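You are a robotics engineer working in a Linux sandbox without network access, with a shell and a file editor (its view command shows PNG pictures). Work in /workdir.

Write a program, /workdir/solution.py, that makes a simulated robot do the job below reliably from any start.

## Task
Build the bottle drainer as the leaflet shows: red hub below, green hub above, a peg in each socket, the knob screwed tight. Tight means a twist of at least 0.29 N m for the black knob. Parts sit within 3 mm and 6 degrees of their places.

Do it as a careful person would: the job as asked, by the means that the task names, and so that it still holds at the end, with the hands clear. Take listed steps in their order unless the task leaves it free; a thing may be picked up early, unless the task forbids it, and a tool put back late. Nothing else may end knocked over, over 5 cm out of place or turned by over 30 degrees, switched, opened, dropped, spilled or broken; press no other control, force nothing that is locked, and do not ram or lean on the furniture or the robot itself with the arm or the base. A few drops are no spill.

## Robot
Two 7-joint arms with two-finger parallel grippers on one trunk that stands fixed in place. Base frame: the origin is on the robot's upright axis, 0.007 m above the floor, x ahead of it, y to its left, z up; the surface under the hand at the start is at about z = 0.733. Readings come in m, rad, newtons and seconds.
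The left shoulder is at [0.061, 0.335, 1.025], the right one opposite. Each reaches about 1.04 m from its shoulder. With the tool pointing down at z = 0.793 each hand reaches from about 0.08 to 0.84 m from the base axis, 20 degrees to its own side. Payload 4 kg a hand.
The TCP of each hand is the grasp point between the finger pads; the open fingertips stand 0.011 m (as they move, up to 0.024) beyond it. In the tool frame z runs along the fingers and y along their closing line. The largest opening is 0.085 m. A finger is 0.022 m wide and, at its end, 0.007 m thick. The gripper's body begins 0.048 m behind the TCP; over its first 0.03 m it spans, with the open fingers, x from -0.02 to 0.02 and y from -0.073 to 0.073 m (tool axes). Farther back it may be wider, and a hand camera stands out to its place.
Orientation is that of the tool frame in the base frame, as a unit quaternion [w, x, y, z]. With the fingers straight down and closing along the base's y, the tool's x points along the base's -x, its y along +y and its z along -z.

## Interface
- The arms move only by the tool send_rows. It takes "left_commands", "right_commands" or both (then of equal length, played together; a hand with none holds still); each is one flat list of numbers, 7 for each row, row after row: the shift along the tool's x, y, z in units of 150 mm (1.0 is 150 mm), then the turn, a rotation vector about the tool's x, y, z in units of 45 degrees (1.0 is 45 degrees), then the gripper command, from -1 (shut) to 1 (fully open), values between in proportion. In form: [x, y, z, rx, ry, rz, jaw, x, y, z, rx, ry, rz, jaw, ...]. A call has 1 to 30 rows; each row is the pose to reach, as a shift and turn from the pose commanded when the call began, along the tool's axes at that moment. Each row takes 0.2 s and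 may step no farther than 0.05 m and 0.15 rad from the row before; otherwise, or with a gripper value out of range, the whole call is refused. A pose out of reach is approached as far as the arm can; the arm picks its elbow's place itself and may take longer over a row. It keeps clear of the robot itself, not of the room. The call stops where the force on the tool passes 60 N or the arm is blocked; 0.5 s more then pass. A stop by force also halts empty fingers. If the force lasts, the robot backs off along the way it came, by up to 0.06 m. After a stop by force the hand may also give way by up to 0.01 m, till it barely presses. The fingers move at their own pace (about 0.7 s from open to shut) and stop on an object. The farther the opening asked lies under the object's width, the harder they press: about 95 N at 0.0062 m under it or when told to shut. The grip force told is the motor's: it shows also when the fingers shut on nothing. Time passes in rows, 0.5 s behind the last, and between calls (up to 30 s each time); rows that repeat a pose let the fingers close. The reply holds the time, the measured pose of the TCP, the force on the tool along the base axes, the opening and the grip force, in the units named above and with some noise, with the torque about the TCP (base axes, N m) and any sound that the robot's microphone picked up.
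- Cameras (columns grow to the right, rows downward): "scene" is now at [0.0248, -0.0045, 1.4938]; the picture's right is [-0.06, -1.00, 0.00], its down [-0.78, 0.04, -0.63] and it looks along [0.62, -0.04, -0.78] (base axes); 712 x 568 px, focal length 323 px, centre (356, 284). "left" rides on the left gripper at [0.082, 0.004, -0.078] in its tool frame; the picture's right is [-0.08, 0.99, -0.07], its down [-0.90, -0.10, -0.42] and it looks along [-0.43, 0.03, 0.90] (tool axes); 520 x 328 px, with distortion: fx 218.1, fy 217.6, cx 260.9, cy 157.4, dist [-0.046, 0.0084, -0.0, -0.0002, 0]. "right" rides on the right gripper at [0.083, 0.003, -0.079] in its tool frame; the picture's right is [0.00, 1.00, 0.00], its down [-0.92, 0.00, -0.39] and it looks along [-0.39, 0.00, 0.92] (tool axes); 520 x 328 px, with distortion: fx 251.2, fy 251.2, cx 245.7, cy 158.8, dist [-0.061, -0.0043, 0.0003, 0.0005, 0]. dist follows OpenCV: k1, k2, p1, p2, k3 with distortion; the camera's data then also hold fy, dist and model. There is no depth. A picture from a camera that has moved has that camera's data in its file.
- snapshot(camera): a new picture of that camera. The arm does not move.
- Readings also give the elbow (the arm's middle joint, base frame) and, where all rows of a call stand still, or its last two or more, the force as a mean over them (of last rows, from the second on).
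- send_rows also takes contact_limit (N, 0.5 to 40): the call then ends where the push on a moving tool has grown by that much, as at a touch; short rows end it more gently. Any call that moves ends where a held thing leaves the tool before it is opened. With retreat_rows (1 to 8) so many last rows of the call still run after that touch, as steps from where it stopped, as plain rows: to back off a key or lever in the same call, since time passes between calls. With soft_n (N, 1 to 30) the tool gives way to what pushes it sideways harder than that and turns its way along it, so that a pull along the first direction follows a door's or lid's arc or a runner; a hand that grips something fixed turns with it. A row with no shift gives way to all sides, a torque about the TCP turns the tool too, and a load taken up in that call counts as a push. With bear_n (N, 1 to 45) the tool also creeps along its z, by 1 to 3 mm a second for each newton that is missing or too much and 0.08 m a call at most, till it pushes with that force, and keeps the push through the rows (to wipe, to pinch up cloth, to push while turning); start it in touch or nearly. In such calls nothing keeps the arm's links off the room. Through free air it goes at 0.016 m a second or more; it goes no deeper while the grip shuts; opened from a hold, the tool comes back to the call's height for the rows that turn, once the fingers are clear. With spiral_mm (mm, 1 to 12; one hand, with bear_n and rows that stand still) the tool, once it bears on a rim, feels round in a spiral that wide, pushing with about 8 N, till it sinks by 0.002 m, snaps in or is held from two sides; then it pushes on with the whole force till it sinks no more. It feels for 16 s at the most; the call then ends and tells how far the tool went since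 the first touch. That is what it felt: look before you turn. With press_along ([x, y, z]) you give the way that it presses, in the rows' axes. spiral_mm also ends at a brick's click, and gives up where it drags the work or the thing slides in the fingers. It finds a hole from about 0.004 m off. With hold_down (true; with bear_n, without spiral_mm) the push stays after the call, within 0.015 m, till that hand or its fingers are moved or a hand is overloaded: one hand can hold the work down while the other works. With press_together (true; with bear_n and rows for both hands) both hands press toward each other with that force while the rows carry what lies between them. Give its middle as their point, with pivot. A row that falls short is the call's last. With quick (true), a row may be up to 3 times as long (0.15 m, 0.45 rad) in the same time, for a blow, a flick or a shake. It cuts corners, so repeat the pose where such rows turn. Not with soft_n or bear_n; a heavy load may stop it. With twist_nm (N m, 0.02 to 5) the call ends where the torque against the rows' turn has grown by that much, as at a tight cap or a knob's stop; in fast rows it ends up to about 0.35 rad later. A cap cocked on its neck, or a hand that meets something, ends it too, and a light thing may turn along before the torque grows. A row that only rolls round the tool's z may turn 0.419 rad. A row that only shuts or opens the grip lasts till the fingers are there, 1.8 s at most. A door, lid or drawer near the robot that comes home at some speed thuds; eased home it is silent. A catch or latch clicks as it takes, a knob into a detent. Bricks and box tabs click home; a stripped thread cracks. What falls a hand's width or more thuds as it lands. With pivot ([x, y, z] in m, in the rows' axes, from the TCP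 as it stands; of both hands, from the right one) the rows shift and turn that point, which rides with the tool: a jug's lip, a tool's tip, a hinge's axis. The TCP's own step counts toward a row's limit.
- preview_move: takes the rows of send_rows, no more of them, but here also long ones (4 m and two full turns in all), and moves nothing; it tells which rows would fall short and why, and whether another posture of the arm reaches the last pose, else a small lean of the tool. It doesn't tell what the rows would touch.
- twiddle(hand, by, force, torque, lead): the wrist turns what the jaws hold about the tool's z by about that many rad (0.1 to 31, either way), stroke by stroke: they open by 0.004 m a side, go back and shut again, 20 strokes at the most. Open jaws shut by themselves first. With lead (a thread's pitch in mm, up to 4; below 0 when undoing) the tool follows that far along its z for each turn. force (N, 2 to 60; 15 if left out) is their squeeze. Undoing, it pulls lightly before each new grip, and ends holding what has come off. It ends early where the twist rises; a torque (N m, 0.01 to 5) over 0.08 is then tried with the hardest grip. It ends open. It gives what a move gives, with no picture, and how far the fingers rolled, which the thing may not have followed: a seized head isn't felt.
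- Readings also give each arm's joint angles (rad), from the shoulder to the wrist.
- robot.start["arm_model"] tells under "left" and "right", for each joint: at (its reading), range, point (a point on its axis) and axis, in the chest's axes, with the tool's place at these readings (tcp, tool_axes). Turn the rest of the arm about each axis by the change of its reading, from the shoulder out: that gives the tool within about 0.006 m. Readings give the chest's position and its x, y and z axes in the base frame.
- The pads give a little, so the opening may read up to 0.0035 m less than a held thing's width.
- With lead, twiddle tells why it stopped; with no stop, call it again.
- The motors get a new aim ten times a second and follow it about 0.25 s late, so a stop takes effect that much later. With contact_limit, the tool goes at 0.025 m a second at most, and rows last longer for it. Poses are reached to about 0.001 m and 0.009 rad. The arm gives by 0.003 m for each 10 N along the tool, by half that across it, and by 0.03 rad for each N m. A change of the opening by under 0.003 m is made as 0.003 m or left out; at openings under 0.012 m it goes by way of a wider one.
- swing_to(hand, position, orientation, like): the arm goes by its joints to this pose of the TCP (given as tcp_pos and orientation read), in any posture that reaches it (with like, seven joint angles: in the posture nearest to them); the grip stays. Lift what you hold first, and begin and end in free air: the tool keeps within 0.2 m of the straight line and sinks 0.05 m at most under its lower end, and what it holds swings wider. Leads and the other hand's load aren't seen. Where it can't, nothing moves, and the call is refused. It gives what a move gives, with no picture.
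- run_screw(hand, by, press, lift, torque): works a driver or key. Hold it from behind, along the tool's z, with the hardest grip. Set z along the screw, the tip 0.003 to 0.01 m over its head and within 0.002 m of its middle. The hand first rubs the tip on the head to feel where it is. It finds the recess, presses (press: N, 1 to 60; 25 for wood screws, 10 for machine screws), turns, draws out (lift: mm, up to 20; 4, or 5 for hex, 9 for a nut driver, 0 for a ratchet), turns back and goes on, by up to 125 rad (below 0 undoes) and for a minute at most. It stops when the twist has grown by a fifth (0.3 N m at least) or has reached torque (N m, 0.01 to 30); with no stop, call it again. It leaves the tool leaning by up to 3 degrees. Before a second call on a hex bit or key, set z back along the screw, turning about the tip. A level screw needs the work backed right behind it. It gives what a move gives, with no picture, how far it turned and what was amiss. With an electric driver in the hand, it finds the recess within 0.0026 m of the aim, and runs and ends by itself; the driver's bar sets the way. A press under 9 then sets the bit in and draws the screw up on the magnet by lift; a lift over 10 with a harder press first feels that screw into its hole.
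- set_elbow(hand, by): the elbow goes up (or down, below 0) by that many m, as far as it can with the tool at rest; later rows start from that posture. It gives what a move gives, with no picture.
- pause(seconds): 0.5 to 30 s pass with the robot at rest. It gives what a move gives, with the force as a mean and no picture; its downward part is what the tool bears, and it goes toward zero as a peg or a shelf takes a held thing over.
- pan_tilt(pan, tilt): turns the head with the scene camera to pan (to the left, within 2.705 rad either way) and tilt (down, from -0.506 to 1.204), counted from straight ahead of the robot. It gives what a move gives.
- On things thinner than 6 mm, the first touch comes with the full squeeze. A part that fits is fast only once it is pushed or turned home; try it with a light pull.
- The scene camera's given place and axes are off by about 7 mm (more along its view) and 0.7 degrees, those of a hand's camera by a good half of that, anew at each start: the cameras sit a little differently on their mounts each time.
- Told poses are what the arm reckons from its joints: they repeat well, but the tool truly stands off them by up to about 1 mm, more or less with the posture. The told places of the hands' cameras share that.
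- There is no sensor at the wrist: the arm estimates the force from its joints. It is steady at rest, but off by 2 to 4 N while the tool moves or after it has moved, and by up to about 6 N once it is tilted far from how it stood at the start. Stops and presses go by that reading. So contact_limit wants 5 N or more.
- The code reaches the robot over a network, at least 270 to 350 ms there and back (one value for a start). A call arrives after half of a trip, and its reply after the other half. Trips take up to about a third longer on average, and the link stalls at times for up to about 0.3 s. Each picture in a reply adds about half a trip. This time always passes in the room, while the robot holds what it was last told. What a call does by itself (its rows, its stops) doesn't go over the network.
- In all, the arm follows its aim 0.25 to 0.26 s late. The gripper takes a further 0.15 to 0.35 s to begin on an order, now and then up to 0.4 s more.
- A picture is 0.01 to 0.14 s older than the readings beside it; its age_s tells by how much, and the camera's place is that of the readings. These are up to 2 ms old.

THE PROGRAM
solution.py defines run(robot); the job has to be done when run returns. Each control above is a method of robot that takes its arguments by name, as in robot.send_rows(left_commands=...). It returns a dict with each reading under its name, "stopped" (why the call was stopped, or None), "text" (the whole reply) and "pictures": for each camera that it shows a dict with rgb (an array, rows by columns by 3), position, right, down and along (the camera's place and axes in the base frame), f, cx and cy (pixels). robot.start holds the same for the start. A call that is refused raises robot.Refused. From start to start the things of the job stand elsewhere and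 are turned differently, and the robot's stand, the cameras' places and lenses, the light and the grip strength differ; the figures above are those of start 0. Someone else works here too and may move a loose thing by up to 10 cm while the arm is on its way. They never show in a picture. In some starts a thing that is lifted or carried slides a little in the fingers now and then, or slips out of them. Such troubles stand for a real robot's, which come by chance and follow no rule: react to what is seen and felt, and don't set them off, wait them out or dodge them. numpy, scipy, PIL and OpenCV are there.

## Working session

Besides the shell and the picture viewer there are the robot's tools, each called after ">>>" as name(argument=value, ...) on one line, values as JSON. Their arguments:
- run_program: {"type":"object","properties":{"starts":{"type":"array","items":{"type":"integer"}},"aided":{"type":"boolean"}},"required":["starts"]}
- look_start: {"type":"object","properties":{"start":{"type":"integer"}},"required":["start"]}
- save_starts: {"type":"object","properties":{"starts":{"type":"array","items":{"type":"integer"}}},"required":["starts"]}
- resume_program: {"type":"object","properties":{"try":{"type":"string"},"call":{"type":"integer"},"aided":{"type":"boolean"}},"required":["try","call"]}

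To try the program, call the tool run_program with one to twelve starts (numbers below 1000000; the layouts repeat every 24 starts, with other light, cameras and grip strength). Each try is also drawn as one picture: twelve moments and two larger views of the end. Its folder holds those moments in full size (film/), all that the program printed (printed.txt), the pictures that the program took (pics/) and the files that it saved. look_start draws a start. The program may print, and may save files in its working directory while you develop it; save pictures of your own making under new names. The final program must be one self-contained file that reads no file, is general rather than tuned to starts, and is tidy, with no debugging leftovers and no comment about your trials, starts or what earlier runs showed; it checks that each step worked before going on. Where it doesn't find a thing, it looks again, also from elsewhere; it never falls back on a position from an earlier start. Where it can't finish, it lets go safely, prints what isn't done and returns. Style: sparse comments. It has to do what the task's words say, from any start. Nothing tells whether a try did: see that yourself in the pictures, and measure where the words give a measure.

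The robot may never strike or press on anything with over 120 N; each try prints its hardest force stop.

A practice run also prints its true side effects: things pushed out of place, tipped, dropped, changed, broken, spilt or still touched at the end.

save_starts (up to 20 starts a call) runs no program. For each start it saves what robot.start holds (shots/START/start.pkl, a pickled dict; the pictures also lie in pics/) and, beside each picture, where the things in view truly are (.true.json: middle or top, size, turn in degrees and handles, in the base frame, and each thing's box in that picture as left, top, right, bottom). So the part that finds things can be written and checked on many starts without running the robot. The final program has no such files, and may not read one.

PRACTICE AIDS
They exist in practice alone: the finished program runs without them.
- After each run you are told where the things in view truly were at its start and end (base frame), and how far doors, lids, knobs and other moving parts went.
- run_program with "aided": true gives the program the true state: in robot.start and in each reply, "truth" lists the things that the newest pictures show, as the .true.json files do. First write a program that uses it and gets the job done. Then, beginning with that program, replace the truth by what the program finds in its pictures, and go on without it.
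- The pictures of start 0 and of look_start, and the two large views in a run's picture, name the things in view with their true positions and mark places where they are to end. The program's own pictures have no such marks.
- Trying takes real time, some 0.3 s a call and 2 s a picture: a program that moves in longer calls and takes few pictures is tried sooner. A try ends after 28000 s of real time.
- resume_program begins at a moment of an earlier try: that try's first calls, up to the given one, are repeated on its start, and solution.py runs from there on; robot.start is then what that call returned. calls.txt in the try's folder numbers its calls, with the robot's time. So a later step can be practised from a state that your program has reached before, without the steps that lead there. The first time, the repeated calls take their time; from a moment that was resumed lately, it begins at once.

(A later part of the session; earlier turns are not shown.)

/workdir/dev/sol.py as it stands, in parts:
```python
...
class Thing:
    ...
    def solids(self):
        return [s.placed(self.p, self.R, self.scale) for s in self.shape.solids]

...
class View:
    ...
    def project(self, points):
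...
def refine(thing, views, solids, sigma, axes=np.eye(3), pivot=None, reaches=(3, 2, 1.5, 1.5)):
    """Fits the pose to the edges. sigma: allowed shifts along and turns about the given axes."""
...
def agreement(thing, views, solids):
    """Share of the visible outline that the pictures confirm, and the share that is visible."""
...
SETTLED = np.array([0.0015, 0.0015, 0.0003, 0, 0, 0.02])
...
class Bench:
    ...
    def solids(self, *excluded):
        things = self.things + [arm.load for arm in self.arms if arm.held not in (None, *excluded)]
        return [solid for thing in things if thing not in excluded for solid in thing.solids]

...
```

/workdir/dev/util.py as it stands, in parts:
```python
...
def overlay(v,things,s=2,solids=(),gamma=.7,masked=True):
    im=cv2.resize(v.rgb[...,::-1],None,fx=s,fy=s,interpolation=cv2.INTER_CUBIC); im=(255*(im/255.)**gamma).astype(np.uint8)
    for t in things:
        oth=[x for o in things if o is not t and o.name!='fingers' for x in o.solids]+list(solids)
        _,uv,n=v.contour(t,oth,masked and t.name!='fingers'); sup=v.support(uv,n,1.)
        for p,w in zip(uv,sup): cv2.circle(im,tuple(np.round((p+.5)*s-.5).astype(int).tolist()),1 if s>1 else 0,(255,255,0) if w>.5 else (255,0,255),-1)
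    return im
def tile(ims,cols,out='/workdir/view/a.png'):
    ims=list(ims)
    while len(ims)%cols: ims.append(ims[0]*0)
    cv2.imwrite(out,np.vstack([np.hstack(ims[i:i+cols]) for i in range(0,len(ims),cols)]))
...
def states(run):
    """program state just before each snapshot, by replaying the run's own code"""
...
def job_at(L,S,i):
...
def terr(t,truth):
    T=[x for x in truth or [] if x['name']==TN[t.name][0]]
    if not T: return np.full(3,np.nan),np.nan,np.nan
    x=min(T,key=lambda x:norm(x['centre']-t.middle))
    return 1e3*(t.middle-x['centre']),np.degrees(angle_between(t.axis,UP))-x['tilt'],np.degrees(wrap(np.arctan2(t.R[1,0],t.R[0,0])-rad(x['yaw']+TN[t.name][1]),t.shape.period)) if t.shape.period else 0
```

```bash
cd /workdir && cat src/30_vision.py && cat dev/util.py
```

```text
# ---------------------------------------------------------------- pictures and edge fitting

EDGE_BINS = 12
STILL = np.zeros((1, 3))


def tool_pose(reply, hand):
    w, x, y, z = reply[hand + "_orientation"]
    return np.array(reply[hand + "_tcp_pos"], float), Rotation.from_quat([x, y, z, w]).as_matrix()


def shoulder_of(reply, hand):
    local = np.array([0.06, 0.33 if hand == "left" else -0.33, 0.0])
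    return np.array(reply["chest position"]) + local


def arm_solids(reply, hand):
    p, R = tool_pose(reply, hand)
    shoulder, elbow, wrist = shoulder_of(reply, hand), np.array(reply[hand + "_elbow"]), p - 0.31 * R[:, 2]
    fore = 0.055 * unit(wrist - elbow)
    return [Cylinder(shoulder - 0.3 * UP, shoulder + 0.06 * UP, 0.075), Cylinder(shoulder, elbow, 0.07),
            Cylinder(elbow - fore, wrist + fore, 0.07), Cylinder(wrist, p - 0.07 * R[:, 2], 0.06),
            Box([0, 0, -0.03], [0.022, 0.075, 0.056]).placed(p, R),
            Box([0.05, 0, -0.125], [0.052, 0.05, 0.067]).placed(p, R)]


def sample(image, uv, mode=cv2.INTER_LINEAR):
    flat = uv.reshape(-1, 2).astype(np.float32)
    padded = np.vstack([flat, np.zeros((-len(flat) % 512, 2), np.float32)]).reshape(-1, 512, 2)
    values = cv2.remap(image, padded, None, mode, borderMode=cv2.BORDER_REPLICATE)
    return values.reshape(-1, *image.shape[2:])[:len(flat)].reshape(uv.shape[:-1] + image.shape[2:])


def told_pose(picture):
    u, _, vt = np.linalg.svd(np.column_stack([picture["right"], picture["down"], picture["along"]]))
    return np.array(picture["position"], float), u @ vt


class Camera:
    """fix corrects the told pose (shift, then turn); tool is the TCP in the told camera frame."""

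    def __init__(self, start, name):
        self.name, self.fix = name, np.zeros(6)
        if name in HANDS:
            (eye, axes), (p, R) = told_pose(start["pictures"][name]), tool_pose(start, name)
            self.tool = (p - eye) @ axes, axes.T @ R
            self.eye, self.axes = (eye - p) @ R, R.T @ axes


class View:
    def __init__(self, camera, picture, readings):
        self.camera, self.told, self.rgb = camera, told_pose(picture), np.asarray(picture["rgb"], np.uint8)
        self.focal = np.array([picture["f"], picture.get("fy", picture["f"])])
        self.centre = np.array([picture["cx"], picture["cy"]])
        self.dist = np.array(picture.get("dist", np.zeros(5)), float)
        self.size = np.array(self.rgb.shape[1::-1])
        self.wobble = np.zeros(6)
        self.robot = [s for hand in HANDS if hand != camera.name for s in arm_solids(readings, hand)]
        self.fingers = None
        if camera.name in HANDS:
            eye, axes = self.told
            self.tool = eye + axes @ camera.tool[0], axes @ camera.tool[1]
            self.fingers = Thing("fingers", finger_shape(readings[camera.name + "_width"]), *self.tool, 1.0)
            self.robot += [Box(s.centre, s.half + 0.0015, s.R) for s in self.fingers.solids]
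        self.place()

    def place(self, wobble=True):
        fix = self.camera.fix + self.wobble * wobble
        self.eye, self.R = self.told[0] + self.told[1] @ fix[:3], self.told[1] @ rot(fix[3:])

    def project(self, points):
        q = (points - self.eye) @ self.R
        depth = np.maximum(q[..., 2], 1e-3)
        x, y = q[..., 0] / depth, q[..., 1] / depth
        k1, k2, p1, p2, k3 = self.dist
        r = np.minimum(x * x + y * y, 3.5)
        gain = 1 + r * (k1 + r * (k2 + r * k3))
        x, y = np.clip(x, -5, 5), np.clip(y, -5, 5)
        return np.stack([x * gain + 2 * p1 * x * y + p2 * (r + 2 * x * x),
                         y * gain + 2 * p2 * x * y + p1 * (r + 2 * y * y)], -1) * self.focal + self.centre

    def rays(self, uv):
        flat = ((np.asarray(uv, float) - self.centre) / self.focal).reshape(-1, 1, 2)
        xy = cv2.undistortPoints(flat, np.eye(3), self.dist).reshape(-1, 2)
        return unit(np.column_stack([xy, np.ones(len(xy))]) @ self.R.T)

    def inside(self, uv, margin=3):
        return np.all((uv >= margin) & (uv <= self.size - 1 - margin), -1)

    def sees(self, points, solids=()):
        return self.inside(self.project(points)) & ~hidden(points, self.eye, [*self.robot, *solids])

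    def covered(self, solids):
        """A mask of the pixels that show the robot or one of the solids, and of the picture's border."""
        uv = np.stack(np.meshgrid(*(np.arange(0.5, side, 2) for side in self.size)), -1)
        far = self.eye + 1.5 * self.rays(uv)
        mask = hidden(far, self.eye, self.robot + solids, -0.002).reshape(uv.shape[:2]) | ~self.inside(uv, 5)
        return cv2.resize(mask.astype(np.uint8), self.rgb.shape[1::-1], interpolation=cv2.INTER_NEAREST) > 0

    def contour(self, thing, solids=(), masked=True):
        """Visible edge points of a thing with their pixels and normals in the picture."""
        points, tangents = thing.contour(self.eye)
        if masked:
            keep = self.sees(points, solids)
            points, tangents = points[keep], tangents[keep]
        uv = self.project(points)
        return points, uv, unit(self.project(points + 1e-4 * tangents) - uv)[:, ::-1] * [1, -1]

    @cached_property
    def smooth(self):
        return cv2.GaussianBlur(self.rgb.astype(np.float32), (0, 0), 0.7)

    @cached_property
    def gradient(self):
        gx, gy = (cv2.Scharr(self.smooth, cv2.CV_32F, i, 1 - i) / 32 for i in (1, 0))
        xx, yy, xy = (np.einsum("ijk,ijk->ij", a, b) for a, b in ((gx, gx), (gy, gy), (gx, gy)))
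        return np.sqrt((xx + yy + np.hypot(xx - yy, 2 * xy)) / 2), np.arctan2(2 * xy, xx - yy) / 2

    @cached_property
    def grain(self):
        return max(float(np.percentile(self.gradient[0][::3, ::3], 35)), 0.6)

    @cached_property
    def edge_distance(self):
        """For each edge direction, the distance in pixels to the nearest such edge."""
        strength, direction = self.gradient
        dx, dy = ((50 * strength * f(direction)).astype(np.int16) for f in (np.cos, np.sin))
        edges = cv2.Canny(dx, dy, 50 * 1.9 * self.grain, 50 * 3.2 * self.grain, L2gradient=True) > 0
        layers = []
        for k in range(EDGE_BINS):
            blank = np.ones(edges.shape, np.uint8)
            blank[edges] = np.abs(wrap(direction[edges] - k * np.pi / EDGE_BINS, np.pi)) > rad(20)
            layers.append(cv2.distanceTransform(blank, cv2.DIST_L2, 3))
        return np.minimum(layers, 20).astype(np.float16)

    def support(self, uv, normals, tolerance):
        bins = np.round(np.arctan2(normals[:, 1], normals[:, 0]) / np.pi * EDGE_BINS).astype(int) % EDGE_BINS
        pixel = np.clip(np.round(uv).astype(int), 0, self.size - 1)
        gap = self.edge_distance[bins, pixel[..., 1], pixel[..., 0]].astype(np.float32)
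        return np.exp(-(np.maximum(gap - 0.5, 0) / tolerance) ** 2) * self.inside(uv, 0)

    def matches(self, thing, reach, solids=(), masked=True):
        """Edge points, their pixel offsets to the picture's edges, weights and d(offset)/d(point)."""
        points, uv, normals = self.contour(thing, solids, masked)
        if len(points) == 0:
            return points, np.zeros(0), np.zeros(0), points
        steps = np.arange(-reach - 1, reach + 1.01, 0.25)
        across = np.array([-1, 0, 1])[:, None, None, None] * (normals[:, ::-1] * [1, -1])[:, None]
        profile = sample(self.smooth, uv[:, None] + steps[:, None] * normals[:, None] + across, cv2.INTER_CUBIC)
        slope = norm((profile[:, :, 4:] - profile[:, :, :-4]).mean(0), axis=2)
        before, here, after, steps = slope[:, :-2], slope[:, 1:-1], slope[:, 2:], steps[3:-3]
        merit = ((here > before) & (here >= after)) * np.sqrt(here) * np.exp(-(steps / reach) ** 2)
        best = np.arange(len(uv)), merit.argmax(1)
        a, b, c = before[best], here[best], after[best]
        offsets = steps[best[1]] + np.clip(0.125 * (a - c) / np.minimum(a - 2 * b + c, -1e-6), -0.25, 0.25)
        weights = np.clip((b / self.grain - 1.5) / 3, 0, 1) * (merit[best] > 0)
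        moved = self.project(points[:, None] + 1e-5 * np.eye(3)) - uv[:, None]
        return points, offsets, weights, np.einsum("ijk,ik->ij", moved, normals) / 1e-5


def robust_step(J, offsets, weights, reach, sigma, state):
    """One reweighted least-squares step; sigma is the prior on the summed steps in state."""
    J, step = J * sigma, np.zeros(len(sigma))
    for width in (1.0, 0.7, 0.5, 0.35, 0.35):
        w = weights / (1 + ((offsets - J @ step) / (width * reach)) ** 2) ** 2
        step = np.linalg.solve(J.T @ (J * w[:, None]) + np.eye(len(sigma)), J.T @ (w * offsets) - state / sigma)
    return step * sigma


def refine(thing, views, solids, sigma, axes=np.eye(3), pivot=None, reaches=(3, 2, 1.5, 1.5)):
    """Fits the pose to the edges. sigma: allowed shifts along and turns about the given axes."""
    thing, sigma, state = thing.at(thing.p), np.maximum(sigma, 1e-7), np.zeros(6)
    pivot = thing.p if pivot is None else pivot
    for reach in reaches:
        points, offsets, weights, pull = map(np.concatenate, zip(*(v.matches(thing, reach, solids) for v in views)))
        J = np.hstack([pull @ axes, np.cross(points - pivot, pull) @ axes])
        step = robust_step(J, offsets, weights, reach, sigma, state)
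        state += step
        thing.nudge(axes @ step[:3], axes @ step[3:], pivot)
    return thing


def agreement(thing, views, solids):
    """Share of the visible outline that the pictures confirm, and the share that is visible."""
    confirmed = visible = total = 0
    for view in views:
        _, uv, normals = view.contour(thing, solids)
        confirmed += view.support(uv, normals, 1.0).sum()
        visible += len(uv)
        total = max(total, len(thing.contour(view.eye)[0]))
    return confirmed / max(visible, 10), visible / total


def better(usual, other, views, solids, margin):
    """The usual fit, unless the other one is clearly better."""
    return other if agreement(other, views, solids)[0] > agreement(usual, views, solids)[0] + margin else usual


def surest(guesses, views, solids):
    """The guess that the pictures confirm best, with its score; one that is mostly hidden counts less."""
    ratings = [agreement(guess, views, solids) for guess in guesses]
    scores = [score * min(seen / 0.6, 1) for score, seen in ratings]
    return max(zip(scores, guesses), key=first, default=(0.0, None))


def best_shift(guesses, views, solids, shifts, tolerance):
    """The best of all guesses, each tried at all the shifts, with its score."""
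    best = -1.0, None
    for guess in guesses:
        score, count = np.zeros(len(shifts)), 0
        for view in views:
            points, _, normals = view.contour(guess, solids)
            thin = slice(None, None, 1 + len(points) * len(shifts) // 150000)
            score += view.support(view.project(points[thin] + shifts[:, None]), normals[thin], tolerance).sum(1)
            count += len(points[thin])
        score /= max(count, 10)
        if score.max() > best[0]:
            best = score.max(), guess.at(guess.p + shifts[score.argmax()])
    return best


def best_pose(guess, views, solids, shifts, turns, pivot, tolerance):
    """The best of a guess's small shifts and turns about the pivot; of equals, the first."""
    guesses = [guess.at(pivot + R @ (guess.p - pivot), R @ guess.R) for R in rot(np.array(turns))]
    return best_shift(guesses, views, solids, shifts, tolerance)[1]


def spread(limit, step):
    """Values from -limit to limit, the smallest first."""
    return sorted(np.linspace(-limit, limit, 2 * int(np.ceil(limit / step)) + 1), key=abs)


def disc(radius, step, u=X, v=Y):
    """Grid points within a disc, the nearest first."""
    n = int(radius / step + 0.5)
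    grid = np.array(sorted(product(range(-n, n + 1), repeat=2), key=lambda g: g[0] ** 2 + g[1] ** 2))
    return grid[norm(grid, axis=1) <= n + 0.5] * step @ np.array([u, v])


def calibrate(views, things, reaches):
    """Adjusts the camera mounts, the table height, the parts' size and their places together."""
    cameras = list(dict.fromkeys(v.camera for v in views))
    first_mount = 2 + 3 * len(things)
    first_view = first_mount + 6 * len(cameras)
    sigma = np.array([0.02, 0.1] + [0.05, 0.05, 0.5] * len(things)
                     + ([0.008] * 3 + [0.015] * 3) * len(cameras) + ([0.0005] * 3 + [0.001] * 3) * len(views))
    state = np.zeros(len(sigma))
    for reach in reaches:
        state[first_mount:] = np.concatenate([c.fix for c in cameras] + [v.wobble for v in views])
        blocks = []
        for k, view in enumerate(views):
            mount = first_mount + 6 * cameras.index(view.camera)
            for i, thing in enumerate(things + [view.fingers] * (view.fingers is not None)):
                on_table = thing is not view.fingers
                view.place(wobble=on_table)
                others = [s for other in things if other is not thing for s in other.solids]
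                points, offsets, weights, pull = view.matches(thing, reach, others, masked=on_table)
                J = np.zeros((len(points), len(sigma)))
                J[:, mount:mount + 6] = -np.hstack([pull @ view.R, np.cross(points - view.eye, pull) @ view.R])
                if on_table:
                    lever = points - thing.p
                    J[:, 0], J[:, 1] = pull[:, 2], np.sum(pull * lever, 1) / thing.scale
                    J[:, 2 + 3 * i:5 + 3 * i] = np.column_stack([pull[:, :2], np.cross(lever, pull)[:, 2]])
                    J[:, first_view + 6 * k:first_view + 6 * k + 6] = J[:, mount:mount + 6]
                blocks.append((J, offsets, weights))
        step = robust_step(*map(np.concatenate, zip(*blocks)), reach, sigma, state)
        for i, thing in enumerate(things):
            dx, dy, turn = step[2 + 3 * i:5 + 3 * i]
            thing.nudge(np.array([dx, dy, step[0]]), turn * UP, thing.p)
            thing.scale += step[1]
        for camera, change in zip(cameras, step[first_mount:first_view].reshape(-1, 6)):
            camera.fix += change
        for view, change in zip(views, step[first_view:].reshape(-1, 6)):
            view.wobble += change
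            view.place()


import pickle, json, sys, time
from sol import *
np.set_printoptions(precision=4,suppress=True,linewidth=170)
FULL_BLOCK=group(with_pegs(Thing("block",BLOCK,[0,0,0],np.eye(3),1.))).shape
def start(i):
    s=pickle.load(open(f'/workdir/shots/{i}/start.pkl','rb')); s['truth']=json.load(open(f'/workdir/shots/{i}/pics/000_scene.true.json'))['things']; return s
def true_things(T):
    b=[t for t in T if t['name']=='drainer base'][0]; z=b['centre'][2]-b['size'][2]/2; z=(z+b['foot_top_z'][0])/2; s=(b['size'][0]/.216+b['size'][2]/.211+b['size'][1]/.2106)/3; out={}
    for t in T:
        for n,sh,off in(('drainer base',BASE,30),('red hub',RED_HUB,0),('green hub',GREEN_HUB,30),('black knob',KNOB,0)):
            if t['name']==n: out[n]=Thing(n,sh,[*t['centre'][:2],z],about(UP,rad(t['yaw']+off)),s)
    P=np.array([t['centre'] for t in T if 'peg' in t['name']])
    if len(P)==12:
        for k in (0,1):
            Q=P[6*k:6*k+6]; d=Q[2]+Q[5]-Q[0]-Q[3]; out['block%d'%k]=Thing('block',FULL_BLOCK,[*Q.mean(0)[:2],z],about(UP,np.arctan2(d[1],d[0])),s)
    return out
def overlay(v,things,s=2,solids=(),gamma=.7,masked=True):
    im=cv2.resize(v.rgb[...,::-1],None,fx=s,fy=s,interpolation=cv2.INTER_CUBIC); im=(255*(im/255.)**gamma).astype(np.uint8)
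    for t in things:
        oth=[x for o in things if o is not t and o.name!='fingers' for x in o.solids]+list(solids)
        _,uv,n=v.contour(t,oth,masked and t.name!='fingers'); sup=v.support(uv,n,1.)
        for p,w in zip(uv,sup): cv2.circle(im,tuple(np.round((p+.5)*s-.5).astype(int).tolist()),1 if s>1 else 0,(255,255,0) if w>.5 else (255,0,255),-1)
    return im
def tile(ims,cols,out='/workdir/view/a.png'):
    ims=list(ims)
    while len(ims)%cols: ims.append(ims[0]*0)
    cv2.imwrite(out,np.vstack([np.hstack(ims[i:i+cols]) for i in range(0,len(ims),cols)]))
def cams(s): return {c:Camera(s,c) for c in('scene','left','right')}
def mkview(C,r,name=None,readings=None):
    name=name or list(r['pictures'])[0]; return View(C[name],r['pictures'][name],readings or r.get('last',r))
def load(run):
    return pickle.load(open(f'/workdir/runs/{run}/log.pkl','rb'))
def log_views(L,C):
    out={}; last=L[0][2]
    for i,(n,kw,r) in enumerate(L):
        if n=='snapshot': out[i]=View(C[kw['camera']],r['pictures'][kw['camera']],last); out[i].truth=r.get('truth')
        elif isinstance(r,dict) and 'left_tcp_pos' in r: last=r
    return out
SHAPES={'base':BASE,'peg':PEG,'knob':KNOB,'block':BLOCK,'leaflet':LEAFLET,'red hub':RED_HUB,'green hub':GREEN_HUB}
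class Replay:
    class Refused(Exception): pass
    class End(BaseException): pass
    def __init__(s,L,on=None): s.L=L; s.i=0; s.start=L[0][2]; s.on=on
    def __getattr__(s,name):
        def call(**kw):
            s.i+=1
            if s.i>=len(s.L) or s.L[s.i][0]!=name: raise s.End(s.i,name)
            if s.on: s.on(s.i)
            if isinstance(s.L[s.i][2],str): raise s.Refused(s.L[s.i][2])
            return s.L[s.i][2]
        return call
def states(run):
    """program state just before each snapshot, by replaying the run's own code"""
    import os
    f=f'/workdir/runs/{run}/states.pkl'; L=load(run)
    if not os.path.exists(f):
        src=open(f'/workdir/runs/{run}/solution.py').read(); G={'note':lambda *a:None,'print':lambda *a:None}; exec(src,G); G['_SPY']=type('S',(),{'truth':None}); out={}
        def on(i):
            if L[i][0]=='snapshot':
                d=lambda t:t and (t.name,t.p,t.R,t.scale,job.things.index(t.seat.host) if t.seat and t.seat.host in job.things else None)
                out[i]=dict(things=[d(t) for t in job.things],held={a.hand:d(a.held) for a in job.arms},fix={n:c.fix.copy() for n,c in job.link.cameras.items()},table=job.table)
        job=G['Job'](Replay(L,on))
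        try: job.build()
        except BaseException as e: print('replay ended',repr(e))
        pickle.dump(out,open(f,'wb'))
    return L,pickle.load(open(f,'rb'))
def job_at(L,S,i):
    job=Job(Replay(L)); s=S[i]; mk=lambda d:d and Thing(d[0],SHAPES[d[0]],*d[1:4])
    job.things=[mk(d) for d in s['things']]; job.table=s['table']; job.clutter=[]
    for t,d in zip(job.things,s['things']):
        if d[4] is not None: h=job.things[d[4]]; t.seat=min((q for q in h.seats if q.takes is t.shape),key=lambda q:norm(h.point(q.p)-t.p))
    job.base=job.things[0]
    for a in job.arms: a.held=mk(s['held'][a.hand])
    for n,c in job.link.cameras.items(): c.fix=s['fix'][n]
    job.link.readings=[r for _,_,r in L[:i] if isinstance(r,dict) and 'left_tcp_pos' in r][-1]
    for a in job.arms: a.aim=a.pose
    c=L[i][1]['camera']; v=View(job.link.cameras[c],L[i][2]['pictures'][c],job.link.readings); v.truth=L[i][2].get('truth')
    return job,v
TN={'base':('drainer base',30),'red hub':('red hub',0),'green hub':('green hub',30),'knob':('black knob',0),'peg':('white peg',0)}
def terr(t,truth):
    T=[x for x in truth or [] if x['name']==TN[t.name][0]]
    if not T: return np.full(3,np.nan),np.nan,np.nan
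    x=min(T,key=lambda x:norm(x['centre']-t.middle))
    return 1e3*(t.middle-x['centre']),np.degrees(angle_between(t.axis,UP))-x['tilt'],np.degrees(wrap(np.arctan2(t.R[1,0],t.R[0,0])-rad(x['yaw']+TN[t.name][1]),t.shape.period)) if t.shape.period else 0
```

```bash
cd /workdir && cat src/80_job.py
```

```text
# ---------------------------------------------------------------- the job

REST_DEPTH, REGRIP, TIGHT = 0.03, 0.06, 0.48
ASIDES = 0.001 * np.array([(0, 0), (0, 0), (3, 0), (-3, 0), (0, 2.5), (0, -2.5), (6, 0), (-6, 0)])


class Job(Bench):
    def __init__(self, robot):
        super().__init__(robot)
        self.screwed = False

    def source(self, thing, pose, grips):
        return Station(pose, thing.seat, grips, self.room(thing), self.shoulders, thing.shape.period)

    def goal(self, thing, seat, grips):
        room = self.room(thing) if thing.root is self.base or thing.seat is None else self.room()
        return Station(seat.holding(thing), seat, grips, room, self.shoulders, seat.period)

    def table_rests(self, thing):
        """Free places on the table, between where things have stood, at which to put a part down."""
        places = np.array([(a + b) / 2 for a, b in combinations_with_replacement(self.places, 2)])
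        gaps = self.room(thing).gaps(places, np.eye(3), np.array([[0, 0, 0.03, 0.055]]))[1:].min(0)
        order = np.argsort(norm(places[:, :2] - [0.5, 0], axis=1) - 3 * gaps)
        free = [places[i] for i in order if gaps[i] > 0.005][:3]
        headings = about(UP, rad(np.arange(0, 360, 45)))
        if thing.shape is PEG:
            leans = [R @ about(Y, rad(lean)) for lean in (90, 60, 30) for R in headings]
            return [Seat(TABLE, PEG, p + PEG_RADIUS * UP - R[:, 2] * [0.06, 0.06, 0], R, REST_DEPTH)
                    for R, p in product(leans, free)]
        rests = [Seat(TABLE, thing.shape, p, np.eye(3), REST_DEPTH) for p in free]
        if thing.shape is KNOB:
            on_flat = headings @ about(Y, np.pi / 2) @ about(UP, KNOB.period / 2)
            rise = KNOB_RADIUS * np.cos(KNOB.period / 2) * thing.scale * UP
            rests += [Seat(TABLE, KNOB, p + rise - 0.02 * R[:, 2], R, REST_DEPTH, KNOB.period)
                      for p, R in product(free, on_flat)]
        return rests

    def rests(self, thing):
        holes = [seat for seat in self.vacant(thing.shape) if seat.host.shape is BLOCK]
        return holes if thing.shape is PEG else self.table_rests(thing)

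    def pick(self, things, seats):
        """Takes one of the parts in a grip that suits a seat, the hardest to serve first.

        If no grip does, it takes it in one that suits a rest from which another grip will.
        Gives the arm and the seat or rest, or None.
        """
        part, grips = things[0], grips_for(things[0])
        sources = {self.source(thing, thing, grips): thing for thing in things}
        if part.shape is PEG and part.seat is None:
            sources[self.source(part, part.flipped(), grips)] = part
        goals, rests = [self.goal(part, seat, grips) for seat in seats], None
        for layer in range(3):
            choices = [transfers(sources, [goal], grips) for goal in goals]
            hardest = max(choices, key=lambda options: options[0][0] if options else 0, default=[])
            options = hardest[:12] * (layer == 0 and len(things) > 1) + sorted(sum(choices, []), key=first)[:25]
            for _, arm, grip, source, taken, goal, left in options:
                if self.approach(arm, sources[source], source, source.poses(grip, taken), goal.poses(grip, left)):
                    sources[source].take_pose(source.thing)
                    self.grasp(arm, sources[source], *source.poses(grip, taken)[1:])
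                    return arm, goal.seat
            rests = rests or [self.goal(part, seat, grips) for seat in self.rests(part)]
            goals = [rest for rest in rests if rest not in goals and transfers([rest], goals, grips)]
        return None

    def approach(self, arm, thing, source, taking, leaving):
        """Goes to stand off from the part, provided that the whole way on to its seat is open."""
        (before, at, lifted), (_, home, above) = taking, leaving
        self.park(self.other(arm))
        arm.set_jaws(source.opening)
        posture = Posture(arm.shoulder, *lifted)
        spheres = np.vstack([arm.spheres, thing_spheres(source.thing.seen_from(*at))])
        carry = Route(self.room(thing), spheres, arm.shoulder, (posture.swing, posture.spin), lifted, above, self.rng)
        return carry.clear and self.travel(arm, before, [at, lifted, *thin([*zip(*carry.poses(0.04, 0.14))], 12), home])

    def grasp(self, arm, thing, grip, lifted):
        expected, in_hand, lift = thing.middle, thing.seen_from(*grip), lifted[0] - grip[0]
        views = [self.link.look(arm.hand)]
        self.verify(thing, views)
        if norm(thing.middle - expected) > 0.006:
            raise Snag(f"the {thing.name} has shifted")
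        R = thing.R @ in_hand.R.T
        p = thing.p - R @ in_hand.p
        arm.straight(p - (STAND_OFF - 0.01) * R[:, 2], R, exact=True)
        arm.straight(p, R, 0.01, exact=True, contact_limit=8)
        if norm(arm.pose[0] - p) > 0.004 or not self.track(thing, views + [self.link.look(arm.hand)]):
            arm.back_off()
            raise self.miss(thing.root)
        arm.set_jaws(0.0)
        self.things.remove(thing)
        thing.take_pose(squeezed(thing.seen_from(*arm.pose)))
        arm.held, thing.seat, thing.fitted = thing, None, False
        arm.straight(arm.aim[0] + lift, step=0.012)
        if self.hold_in_doubt(arm, self.link.look(arm.hand)):
            self.settle_doubt(arm, unit(lift))

    def hold_in_doubt(self, arm, view):
        """Refits the part in the fingers; true if it has slid by more than the hand's own camera can vouch for."""
        if arm.held.shape is KNOB:
            return False
        solids, (p, R), is_peg = self.solids(arm.held), view.tool, arm.held.shape is PEG
        fit = slid = refine(arm.held.placed(p, R), [view], solids, GRIPPED, R, p)
        if is_peg or agreement(fit, [view], solids)[0] < 0.65:
            slid = better(fit, fit_in_grip(fit, view.tool, [view], solids, not is_peg), [view], solids, 0.05)
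        arm.held.take_pose((fit if is_peg else slid).seen_from(p, R))
        return agreement(slid, [view], solids)[0] < 0.45 or norm(slid.p - fit.p) > (0.002 if is_peg else 0.01)

    def settle_doubt(self, arm, way_out):
        """A peg is held out for the other hand's camera to measure; another part has to be taken anew."""
        arm.straight(arm.aim[0] + 0.03 * way_out, step=0.012)
        viewer, side = self.other(arm), np.sign(arm.shoulder[1]) * Y
        held_out = 0.47 * X + 0.14 * side + (self.table + 0.42) * UP, attitude(0 * UP, np.pi)
        if arm.held.shape is not PEG or not self.travel(arm, held_out):
            raise Snag(f"the {arm.held.name} has slid in the fingers")
        views, solids, load = [self.link.look(arm.hand)], self.solids(arm.held), arm.load
        for _ in range(4):
            views.append(self.look_at(load.middle, 0.24, views[1:], [arm.held], viewer, side))
            fits = [fit_in_grip(load, arm.pose, views, solids, may_shift) for may_shift in (False, True)]
            score, fit = surest([load, *fits], views, solids)
            if score > 0.65 and len(views) > 2:
                break
        arm.held.take_pose(fit.seen_from(*arm.pose))
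        self.park(viewer)

    def withdraw(self, arm):
        for seat in self.vacant(arm.held.shape):
            if seat.contains(arm.load):
                arm.straight(arm.aim[0] + (seat.depth + HOVER - seat.height(arm.load)) * seat.way_out, step=0.012)

    def bring(self, arm, seats):
        """Brings the held part over the first of the seats that its grip allows, and gives that seat."""
        self.withdraw(arm)
        self.park(self.other(arm))
        for seat in seats:
            station = self.goal(arm.held, seat, Grips.holding(arm.held))
            cost = station.cost[arm][0] + 0.08 * np.abs(station.spin[arm][0] - sum(arm.wrist))
            for spin in np.argsort(cost):
                _, home, above = station.poses(0, spin)
                if cost[spin] < BLOCKED and self.travel(arm, above, [home]):
                    return seat
        raise Snag(f"the {arm.held.name} can't be brought to its place in this grip")

    def line_up(self, arm, seat, height, aside=(0, 0)):
        """The tool pose that has the held part in line with the seat, that high over its end.

        aside puts it a little off: along the pads (or, with a keyed part, round its axis) and across them.
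        """
        goal, load, (along, across) = seat.holding(arm.held), arm.load, aside
        turn = rot(turn_onto(load.axis, goal.axis))
        if seat.period:
            twist = wrap(rotvec(goal.R @ (turn @ load.R).T) @ goal.axis, seat.period)
            turn, along = about(goal.axis, twist + along / SOCKET_RING) @ turn, 0
        R = turn @ arm.pose[1]
        offset = height * seat.way_out + along * np.cross(R[:, 1], seat.way_out) + across * R[:, 1]
        return goal.p + offset - R @ arm.held.p, R

    def take_aim(self, arm, seat, trial):
        """Fits the held part and the seat to new pictures; after a miss the other hand's camera helps."""
        views, viewer = [self.link.look(arm.hand)], self.other(arm)
        if self.hold_in_doubt(arm, views[0]) or trial == 1 and arm.held.shape is PEG:
            self.settle_doubt(arm, seat.way_out)
            self.bring(arm, [seat])
            views = [self.link.look(arm.hand)]
        if trial and self.rating(seat.host.root, views)[1] < 0.3:
            with suppress(Snag):
                views.append(self.look_at(arm.load.p, 0.28, through=[arm.held], arm=viewer))
            self.park(viewer)
            p, R = arm.pose
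            arm.held.take_pose(refine(arm.load, views, self.solids(arm.held), GRIPPED, R, p).seen_from(p, R))
        self.verify(seat.host, views)

    def insert(self, arm, seat):
        for trial, aside in enumerate(ASIDES):
            self.take_aim(arm, seat, trial)
            for clearance in (HOVER - 0.005, 0.008):
                pose = self.line_up(arm, seat, seat.depth + clearance, aside)
                arm.straight(*pose, 0.01, exact=True, contact_limit=12)
            if self.push_home(arm, seat, aside):
                return
            clear = max(seat.depth, seat.height(arm.load)) + HOVER
            arm.straight(*self.line_up(arm, seat, clear, aside), 0.015, exact=True)
        raise Snag(f"the {arm.held.name} doesn't go in")

    def start_thread(self, arm, seat):
        """Touches the stud's end with the knob's rim, then feels for where the knob sinks below that."""
        self.verify(self.base, [self.link.look(arm.hand)])
        p, R = self.line_up(arm, seat, seat.depth, (0, 0.008))
        arm.straight(p + (HOVER - 0.005) * UP, R, 0.01, exact=True)
        if not arm.straight(p - 0.013 * UP, R, 0.01, exact=True, contact_limit=8):
            arm.held.p += (seat.depth - seat.height(arm.load)) * arm.held.axis
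            for aside in disc(0.0034, 0.0017, -X)[:, :2]:
                arm.straight(arm.aim[0] + 0.007 * UP)
                for clearance in (0.007, 0.004):
                    arm.straight(*self.line_up(arm, seat, seat.depth + clearance, aside), exact=True)
                if self.push_home(arm, seat, aside):
                    return self.shift(self.base, self.base.at([*arm.load.p[:2], self.base.p[2]]))
        arm.straight(arm.aim[0] + (HOVER + 0.015) * UP)
        raise Snag("the knob doesn't go onto the stud")

    def push_home(self, arm, seat, aside=(0, 0)):
        """Lowers the part along the seat till it bears on something; tells whether that is the seat's end."""
        height, headway = seat.height(arm.load), 0.005 if arm.held.shape is PEG else 0.001
        for _ in range(10):
            before, aim = height, min(height, 0) - 0.005
            touched = not arm.straight(*self.line_up(arm, seat, aim, aside), 0.01, exact=True, contact_limit=8)
            height = seat.height(arm.load)
            if height < (-0.0045 if seat.host.root is self.base else -0.012):
                break
            if height > before - headway or height < 0.0015 and (touched or height > aim + 0.002):
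                return height < min(seat.depth / 2, 0.008)
        return False

    def release(self, arm, seat):
        thing = arm.held
        thing.take_pose(arm.load if seat is self.base.seats[2] else seat.resting(arm.load))
        arm.held, thing.seat = None, None if seat.host is TABLE else seat
        self.things.append(thing)
        arm.set_jaws(OPENINGS[thing.shape])
        arm.back_off()

    def confirm(self, thing, views):
        """Makes sure that a part sits home in its seat, looking from other places if need be."""
        self.track(thing, views)
        for _ in range(3):
            solids = self.solids(thing)
            thing.take_pose(in_seat(thing, thing.seat, views, solids))
            score, seen = agreement(thing, views, solids)
            if score > LIKELY and seen > 0.5 and self.rating(thing.seat.host, views)[1] > 0.4 and self.is_home(thing):
                thing.fitted = True
                return
            views = views + [self.look_at(thing.middle, 0.24, views, [thing, thing.seat.host])]
        snag = self.miss(thing)
        self.verify(self.base, views)
        raise snag

    def place(self, arm, seats):
        thing, seat = arm.held, self.bring(arm, seats)
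        if seat.host is TABLE:
            self.push_home(arm, seat)
            self.release(arm, seat)
            if thing.shape is PEG:
                self.miss(thing)
        elif thing.shape is KNOB:
            self.start_thread(arm, seat)
            self.screw(arm, seat)
        else:
            self.insert(arm, seat)
            self.release(arm, seat)
            if thing.root is self.base:
                self.confirm(thing, [self.link.look(arm.hand)])

    def free_turn(self, arm, pose, centre, way):
        """How far the hand can go round the knob, clockwise (1) or back (-1)."""
        angles = rad(np.arange(0, 235, 5))
        P, R = circling(pose, centre, way * angles)
        posture = Posture(arm.shoulder, P, R)
        posture.unwind(*arm.wrist)
        strain, gaps = posture.strain(), self.room().gaps(P, R, hand_spheres(REGRIP))
        free = np.all(strain < np.maximum(strain[:, :1] + 0.01, 0.9), 0)
        free &= np.all(gaps > np.minimum(gaps[:, :1] - 0.001, 0.004), 0)
        return angles[np.cumprod(free).sum() - 1]

    def twist(self, arm, centre, step, press):
        """One stroke, bearing down so that the base stays put. Gives the turn made and whether the twist ended it."""
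        before = arm.pose[1]
        angle = min(self.free_turn(arm, arm.aim, centre, 1), 27 * step)
        angles = np.append([0, 0], np.linspace(0, angle, int(np.ceil(angle / step - 0.01)) + 1))
        down = unit(0.22 * unit((arm.shoulder - centre) * [1, 1, 0]) - UP)  # a pressing arm gives outward
        if arm.follow(*circling(arm.aim, centre, angles), twist_nm=TIGHT, **arm.bearing(press, down)):
            arm.ease_off(down)
            return angle, False
        made = (0.3 - rotvec(arm.pose[1] @ before.T)[2]) % (2 * np.pi) - 0.3
        return made, "torque" in str(self.link.readings["stopped"])

    def regrip(self, arm, seat, height):
        """Lets go of the knob, turns back by a whole number of its flats and takes it again."""
        arm.set_jaws(REGRIP)
        self.track(self.base, [self.link.look(arm.hand)])
        p, R = self.line_up(arm, seat, height)
        centre, raised = seat.holding(arm.held).p, (p + 0.008 * UP, R)
        arm.straight(*raised)
        arm.aim = arm.pose
        back = (self.free_turn(arm, (p, R), centre, -1) + 0.01) // KNOB.period * KNOB.period
        arm.follow(*circling(raised, centre, np.linspace(0, -back, int(back / 0.14) + 2)))
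        for _ in range(2):
            arm.straight(*circling((p, R), centre, -back), exact=True)
        arm.set_jaws(0.0)

    def screw(self, arm, seat):
        """Screws the knob down till it withstands the twist in a fresh grip, and lets go of it."""
        knob, turned, press, was_stiff = arm.held, 0.0, 32, False
        travel = (STUD_TOP - KNOB_ENTRY - POST_TOP) * knob.scale
        try:
            for _ in range(100):
                made, stiff = self.twist(arm, seat.holding(knob).p, *((0.06, press) if turned > 25 else (0.14, 12)))
                turned += made
                if seat.height(arm.load) < -travel - 0.005:
                    press = max(0.75 * press, 12)
                elif stiff and was_stiff and made < 0.3 and turned > 20:
                    knob.fitted = True
                if knob.fitted or turned > 65:
                    break
                self.regrip(arm, seat, -min(THREAD_PITCH * turned / (2 * np.pi), travel))
                was_stiff = stiff
        finally:
            if turned > 10 or not arm.has_dropped:
                self.release(arm, seat)
                self.screwed = True

    def study_post(self):
        view = self.look_at(self.base.point(0.16 * UP), 0.17, through=[self.base])
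        solids = self.solids(self.base)
        self.base.take_pose(better(self.base, post_yaw(self.base, [view], solids), [view], solids, 0.1))
        self.verify(self.base, [view])
        self.base.take_pose(refine(self.base, [view], self.solids(self.base), [0, 0, 0, 0, 0, 0.05]))

    def inspect(self):
        """Looks over all the pegs once more."""
        views = []
        for _ in range(3):
            views.append(self.look_at(self.base.middle, 0.32, views, self.family(self.base)))
        self.verify(self.base, views)
        for peg in [thing for thing in self.things if thing.shape is PEG]:
            self.confirm(peg, views)

    def open_seats(self):
        """The seats that the leaflet's next step has to fill."""
        fitted = {thing.seat: thing for thing in self.things if thing.fitted}
        for seat in self.base.seats:
            if seat not in fitted:
                return [] if seat.takes is KNOB and self.screwed else [seat]
            if sockets := [socket for socket in fitted[seat].seats if socket not in fitted]:
                return sockets
        return []

    def carry(self, things, seats):
        """Takes one of the parts to one of the seats, or to a rest on the way; false if there is no way to."""
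        if picked := self.pick(things, seats):
            self.place(picked[0], picked[1:])
        return bool(picked)

    def drag_clear(self, peg):
        """Draws a lying peg lengthwise, under the shut fingertips, to where it can be gripped."""
        grips, touches, options = grips_for(peg), Grips.on_lying_peg(peg, -PEG_RADIUS, 0.0), []
        for pose, distance in product((peg, peg.flipped()), (0.04, 0.07, 0.1)):
            travel = distance * unit(pose.axis * [1, 1, 0])
            touching = Station(pose, None, touches, self.room(peg), self.shoulders, None, travel)
            options += transfers([touching], [self.source(peg, pose.at(pose.p + travel), grips)], grips)
        for _, arm, touch, touching, spin, _, _ in sorted(options, key=first)[:20]:
            before, (p, R), drawn = touching.poses(touch, spin)
            self.park(self.other(arm))
            arm.set_jaws(0.0)
            if self.travel(arm, before, [(p, R), drawn]):
                for height in (0.006, -0.005):
                    arm.straight(p + height * UP, R, 0.01, exact=True, contact_limit=7)
                arm.straight(arm.aim[0] + drawn[0] - p, step=0.005, **arm.bearing(7, -UP))
                arm.straight(arm.aim[0] + 0.012 * UP)
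                arm.back_off()
                self.miss(peg)
                return True
        return False

    def make_way(self, stray):
        """Gives the hand room at a part that has fallen into a tight place."""
        if stray.shape is PEG and abs(stray.axis[2]) < 0.3 and self.drag_clear(stray):
            return True
        above = [peg for peg in self.things
                 if peg.shape is PEG and peg.fitted and norm((peg.middle - stray.middle)[:2]) < 0.1]
        above.sort(key=lambda peg: norm(peg.top - stray.middle))
        return any(self.carry([peg], self.rests(peg)) for peg in above)

    def install(self, seats):
        loose = [thing for thing in self.things if thing.shape is seats[0].takes and not thing.fitted]
        strays = [thing for thing in loose if thing.root.shape is not BLOCK]
        self.glance()
        if seats[0].takes in BORES:
            self.study_post()
        if self.carry(strays[:1] or loose, seats) or strays and self.make_way(strays[0]):
            return
        if strays:
            self.miss(strays[0])
        raise Snag(f"no way found to bring the {loose[0].name} to its place")

    def note_drops(self):
        for arm in self.arms:
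            if arm.has_dropped:
                thing = arm.held
                thing.take_pose(thing.at([*arm.load.middle[:2], self.table], np.eye(3)))
                arm.held = None
                self.things.append(thing)
                self.miss(thing)

    def advance(self):
        """Does what is needed next; true once nothing is left to do."""
        self.note_drops()
        holder = next((arm for arm in self.arms if arm.held), None)
        if self.base is None:
            self.survey()
        elif self.lost:
            self.locate(self.lost[-1])
        elif holder:
            self.place(holder, self.rests(holder.held) + self.open_seats() + self.table_rests(holder.held))
        elif seats := self.open_seats():
            self.install(seats)
        else:
            self.inspect()
            return True
        return False

    def build(self):
        snags = Counter()
        for _ in range(80):
            try:
                if self.advance():
                    return
            except Snag as snag:
                stage = str(snag), sum(thing.fitted for thing in self.things)
                snags[stage] += 1
                if snags[stage] == 5:
                    return print(f"Giving up: {snag}.")

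    def finish(self):
        """Puts down what is still held, takes the hands away and tells what isn't done."""
        for arm in self.arms:
            with suppress(Snag):
                if arm.held and not arm.has_dropped:
                    self.place(arm, self.table_rests(arm.held))
        self.note_drops()
        with suppress(Snag):
            self.park_both()
        undone = ["red hub", "green hub", "knob"] + ["peg"] * 12
        for thing in self.things:
            if thing.fitted:
                undone.remove(thing.name)
        print(f"Not in place: {', '.join(undone)}." if undone else "The drainer is built and the knob is tight.")


def circling(pose, centre, angles):
    """The pose turned clockwise about the vertical through centre by each of the angles."""
    turns = about(UP, -angles)
    return centre + turns @ (pose[0] - centre), turns @ pose[1]


def squeezed(held):
    """Where the closing pads put a part, in the tool frame."""
    pinch = held.p - (held.p @ held.axis) * held.axis
    held.nudge(-pinch[1] * Y, turn_onto(held.axis, unit(held.axis * [1, 0, 1])), pinch)
    return held


def run(robot):
    job = Job(robot)
    try:
        job.build()
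    finally:
        job.finish()
```

```bash
cd /workdir/dev && ls ../runs | tail -12 && cat > k1.py <<'E'
from util import *
run=sys.argv[1]; L,S=states(run); ims=[]
for i in map(int,sys.argv[2:]):
    job,v=job_at(L,S,i)
    k=[t for t in job.things if t.name=='knob'][0]
    so=job.solids(k)
    fit=refine(k,[v],so,SETTLED,pivot=k.middle)
    print(i,agreement(k,[v],so),agreement(fit,[v],so),terr(fit,v.truth),v.grain)
    c=v.project(k.middle); s=5
    raw=(255*(cv2.resize(v.rgb[...,::-1],None,fx=s,fy=s,interpolation=cv2.INTER_CUBIC)/255.)**.6).astype(np.uint8)
    o=overlay(v,[fit],s,so,.6)
    x,y=(c*s).astype(int); x=np.clip(x,250,520*s-250); y=np.clip(y,250,328*s-250)
    ims+=[raw[y-250:y+250,x-250:x+250],o[y-250:y+250,x-250:x+250]]
tile(ims,2)
E
python k1.py 028_start207 367 380
```

```text
027_start163
027_start164
027_start165
027_start169
027_start182
027_start183
028_start166
028_start167
028_start168
028_start188
028_start206
028_start207
367 (np.float32(0.43143642), 1.0) (np.float32(0.40656525), 1.0) (array([-0.2319, -0.8907, -2.4316]), np.float64(0.0), np.float64(1.6310692261160424)) 1.2474708557128906
380 (np.float32(0.38446048), 1.0) (np.float32(0.40295798), 1.0) (array([ 0.9741,  0.5616, -1.1025]), np.float64(8.537736462515939e-07), np.float64(2.1043905258434097)) 1.1983646154403687
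```

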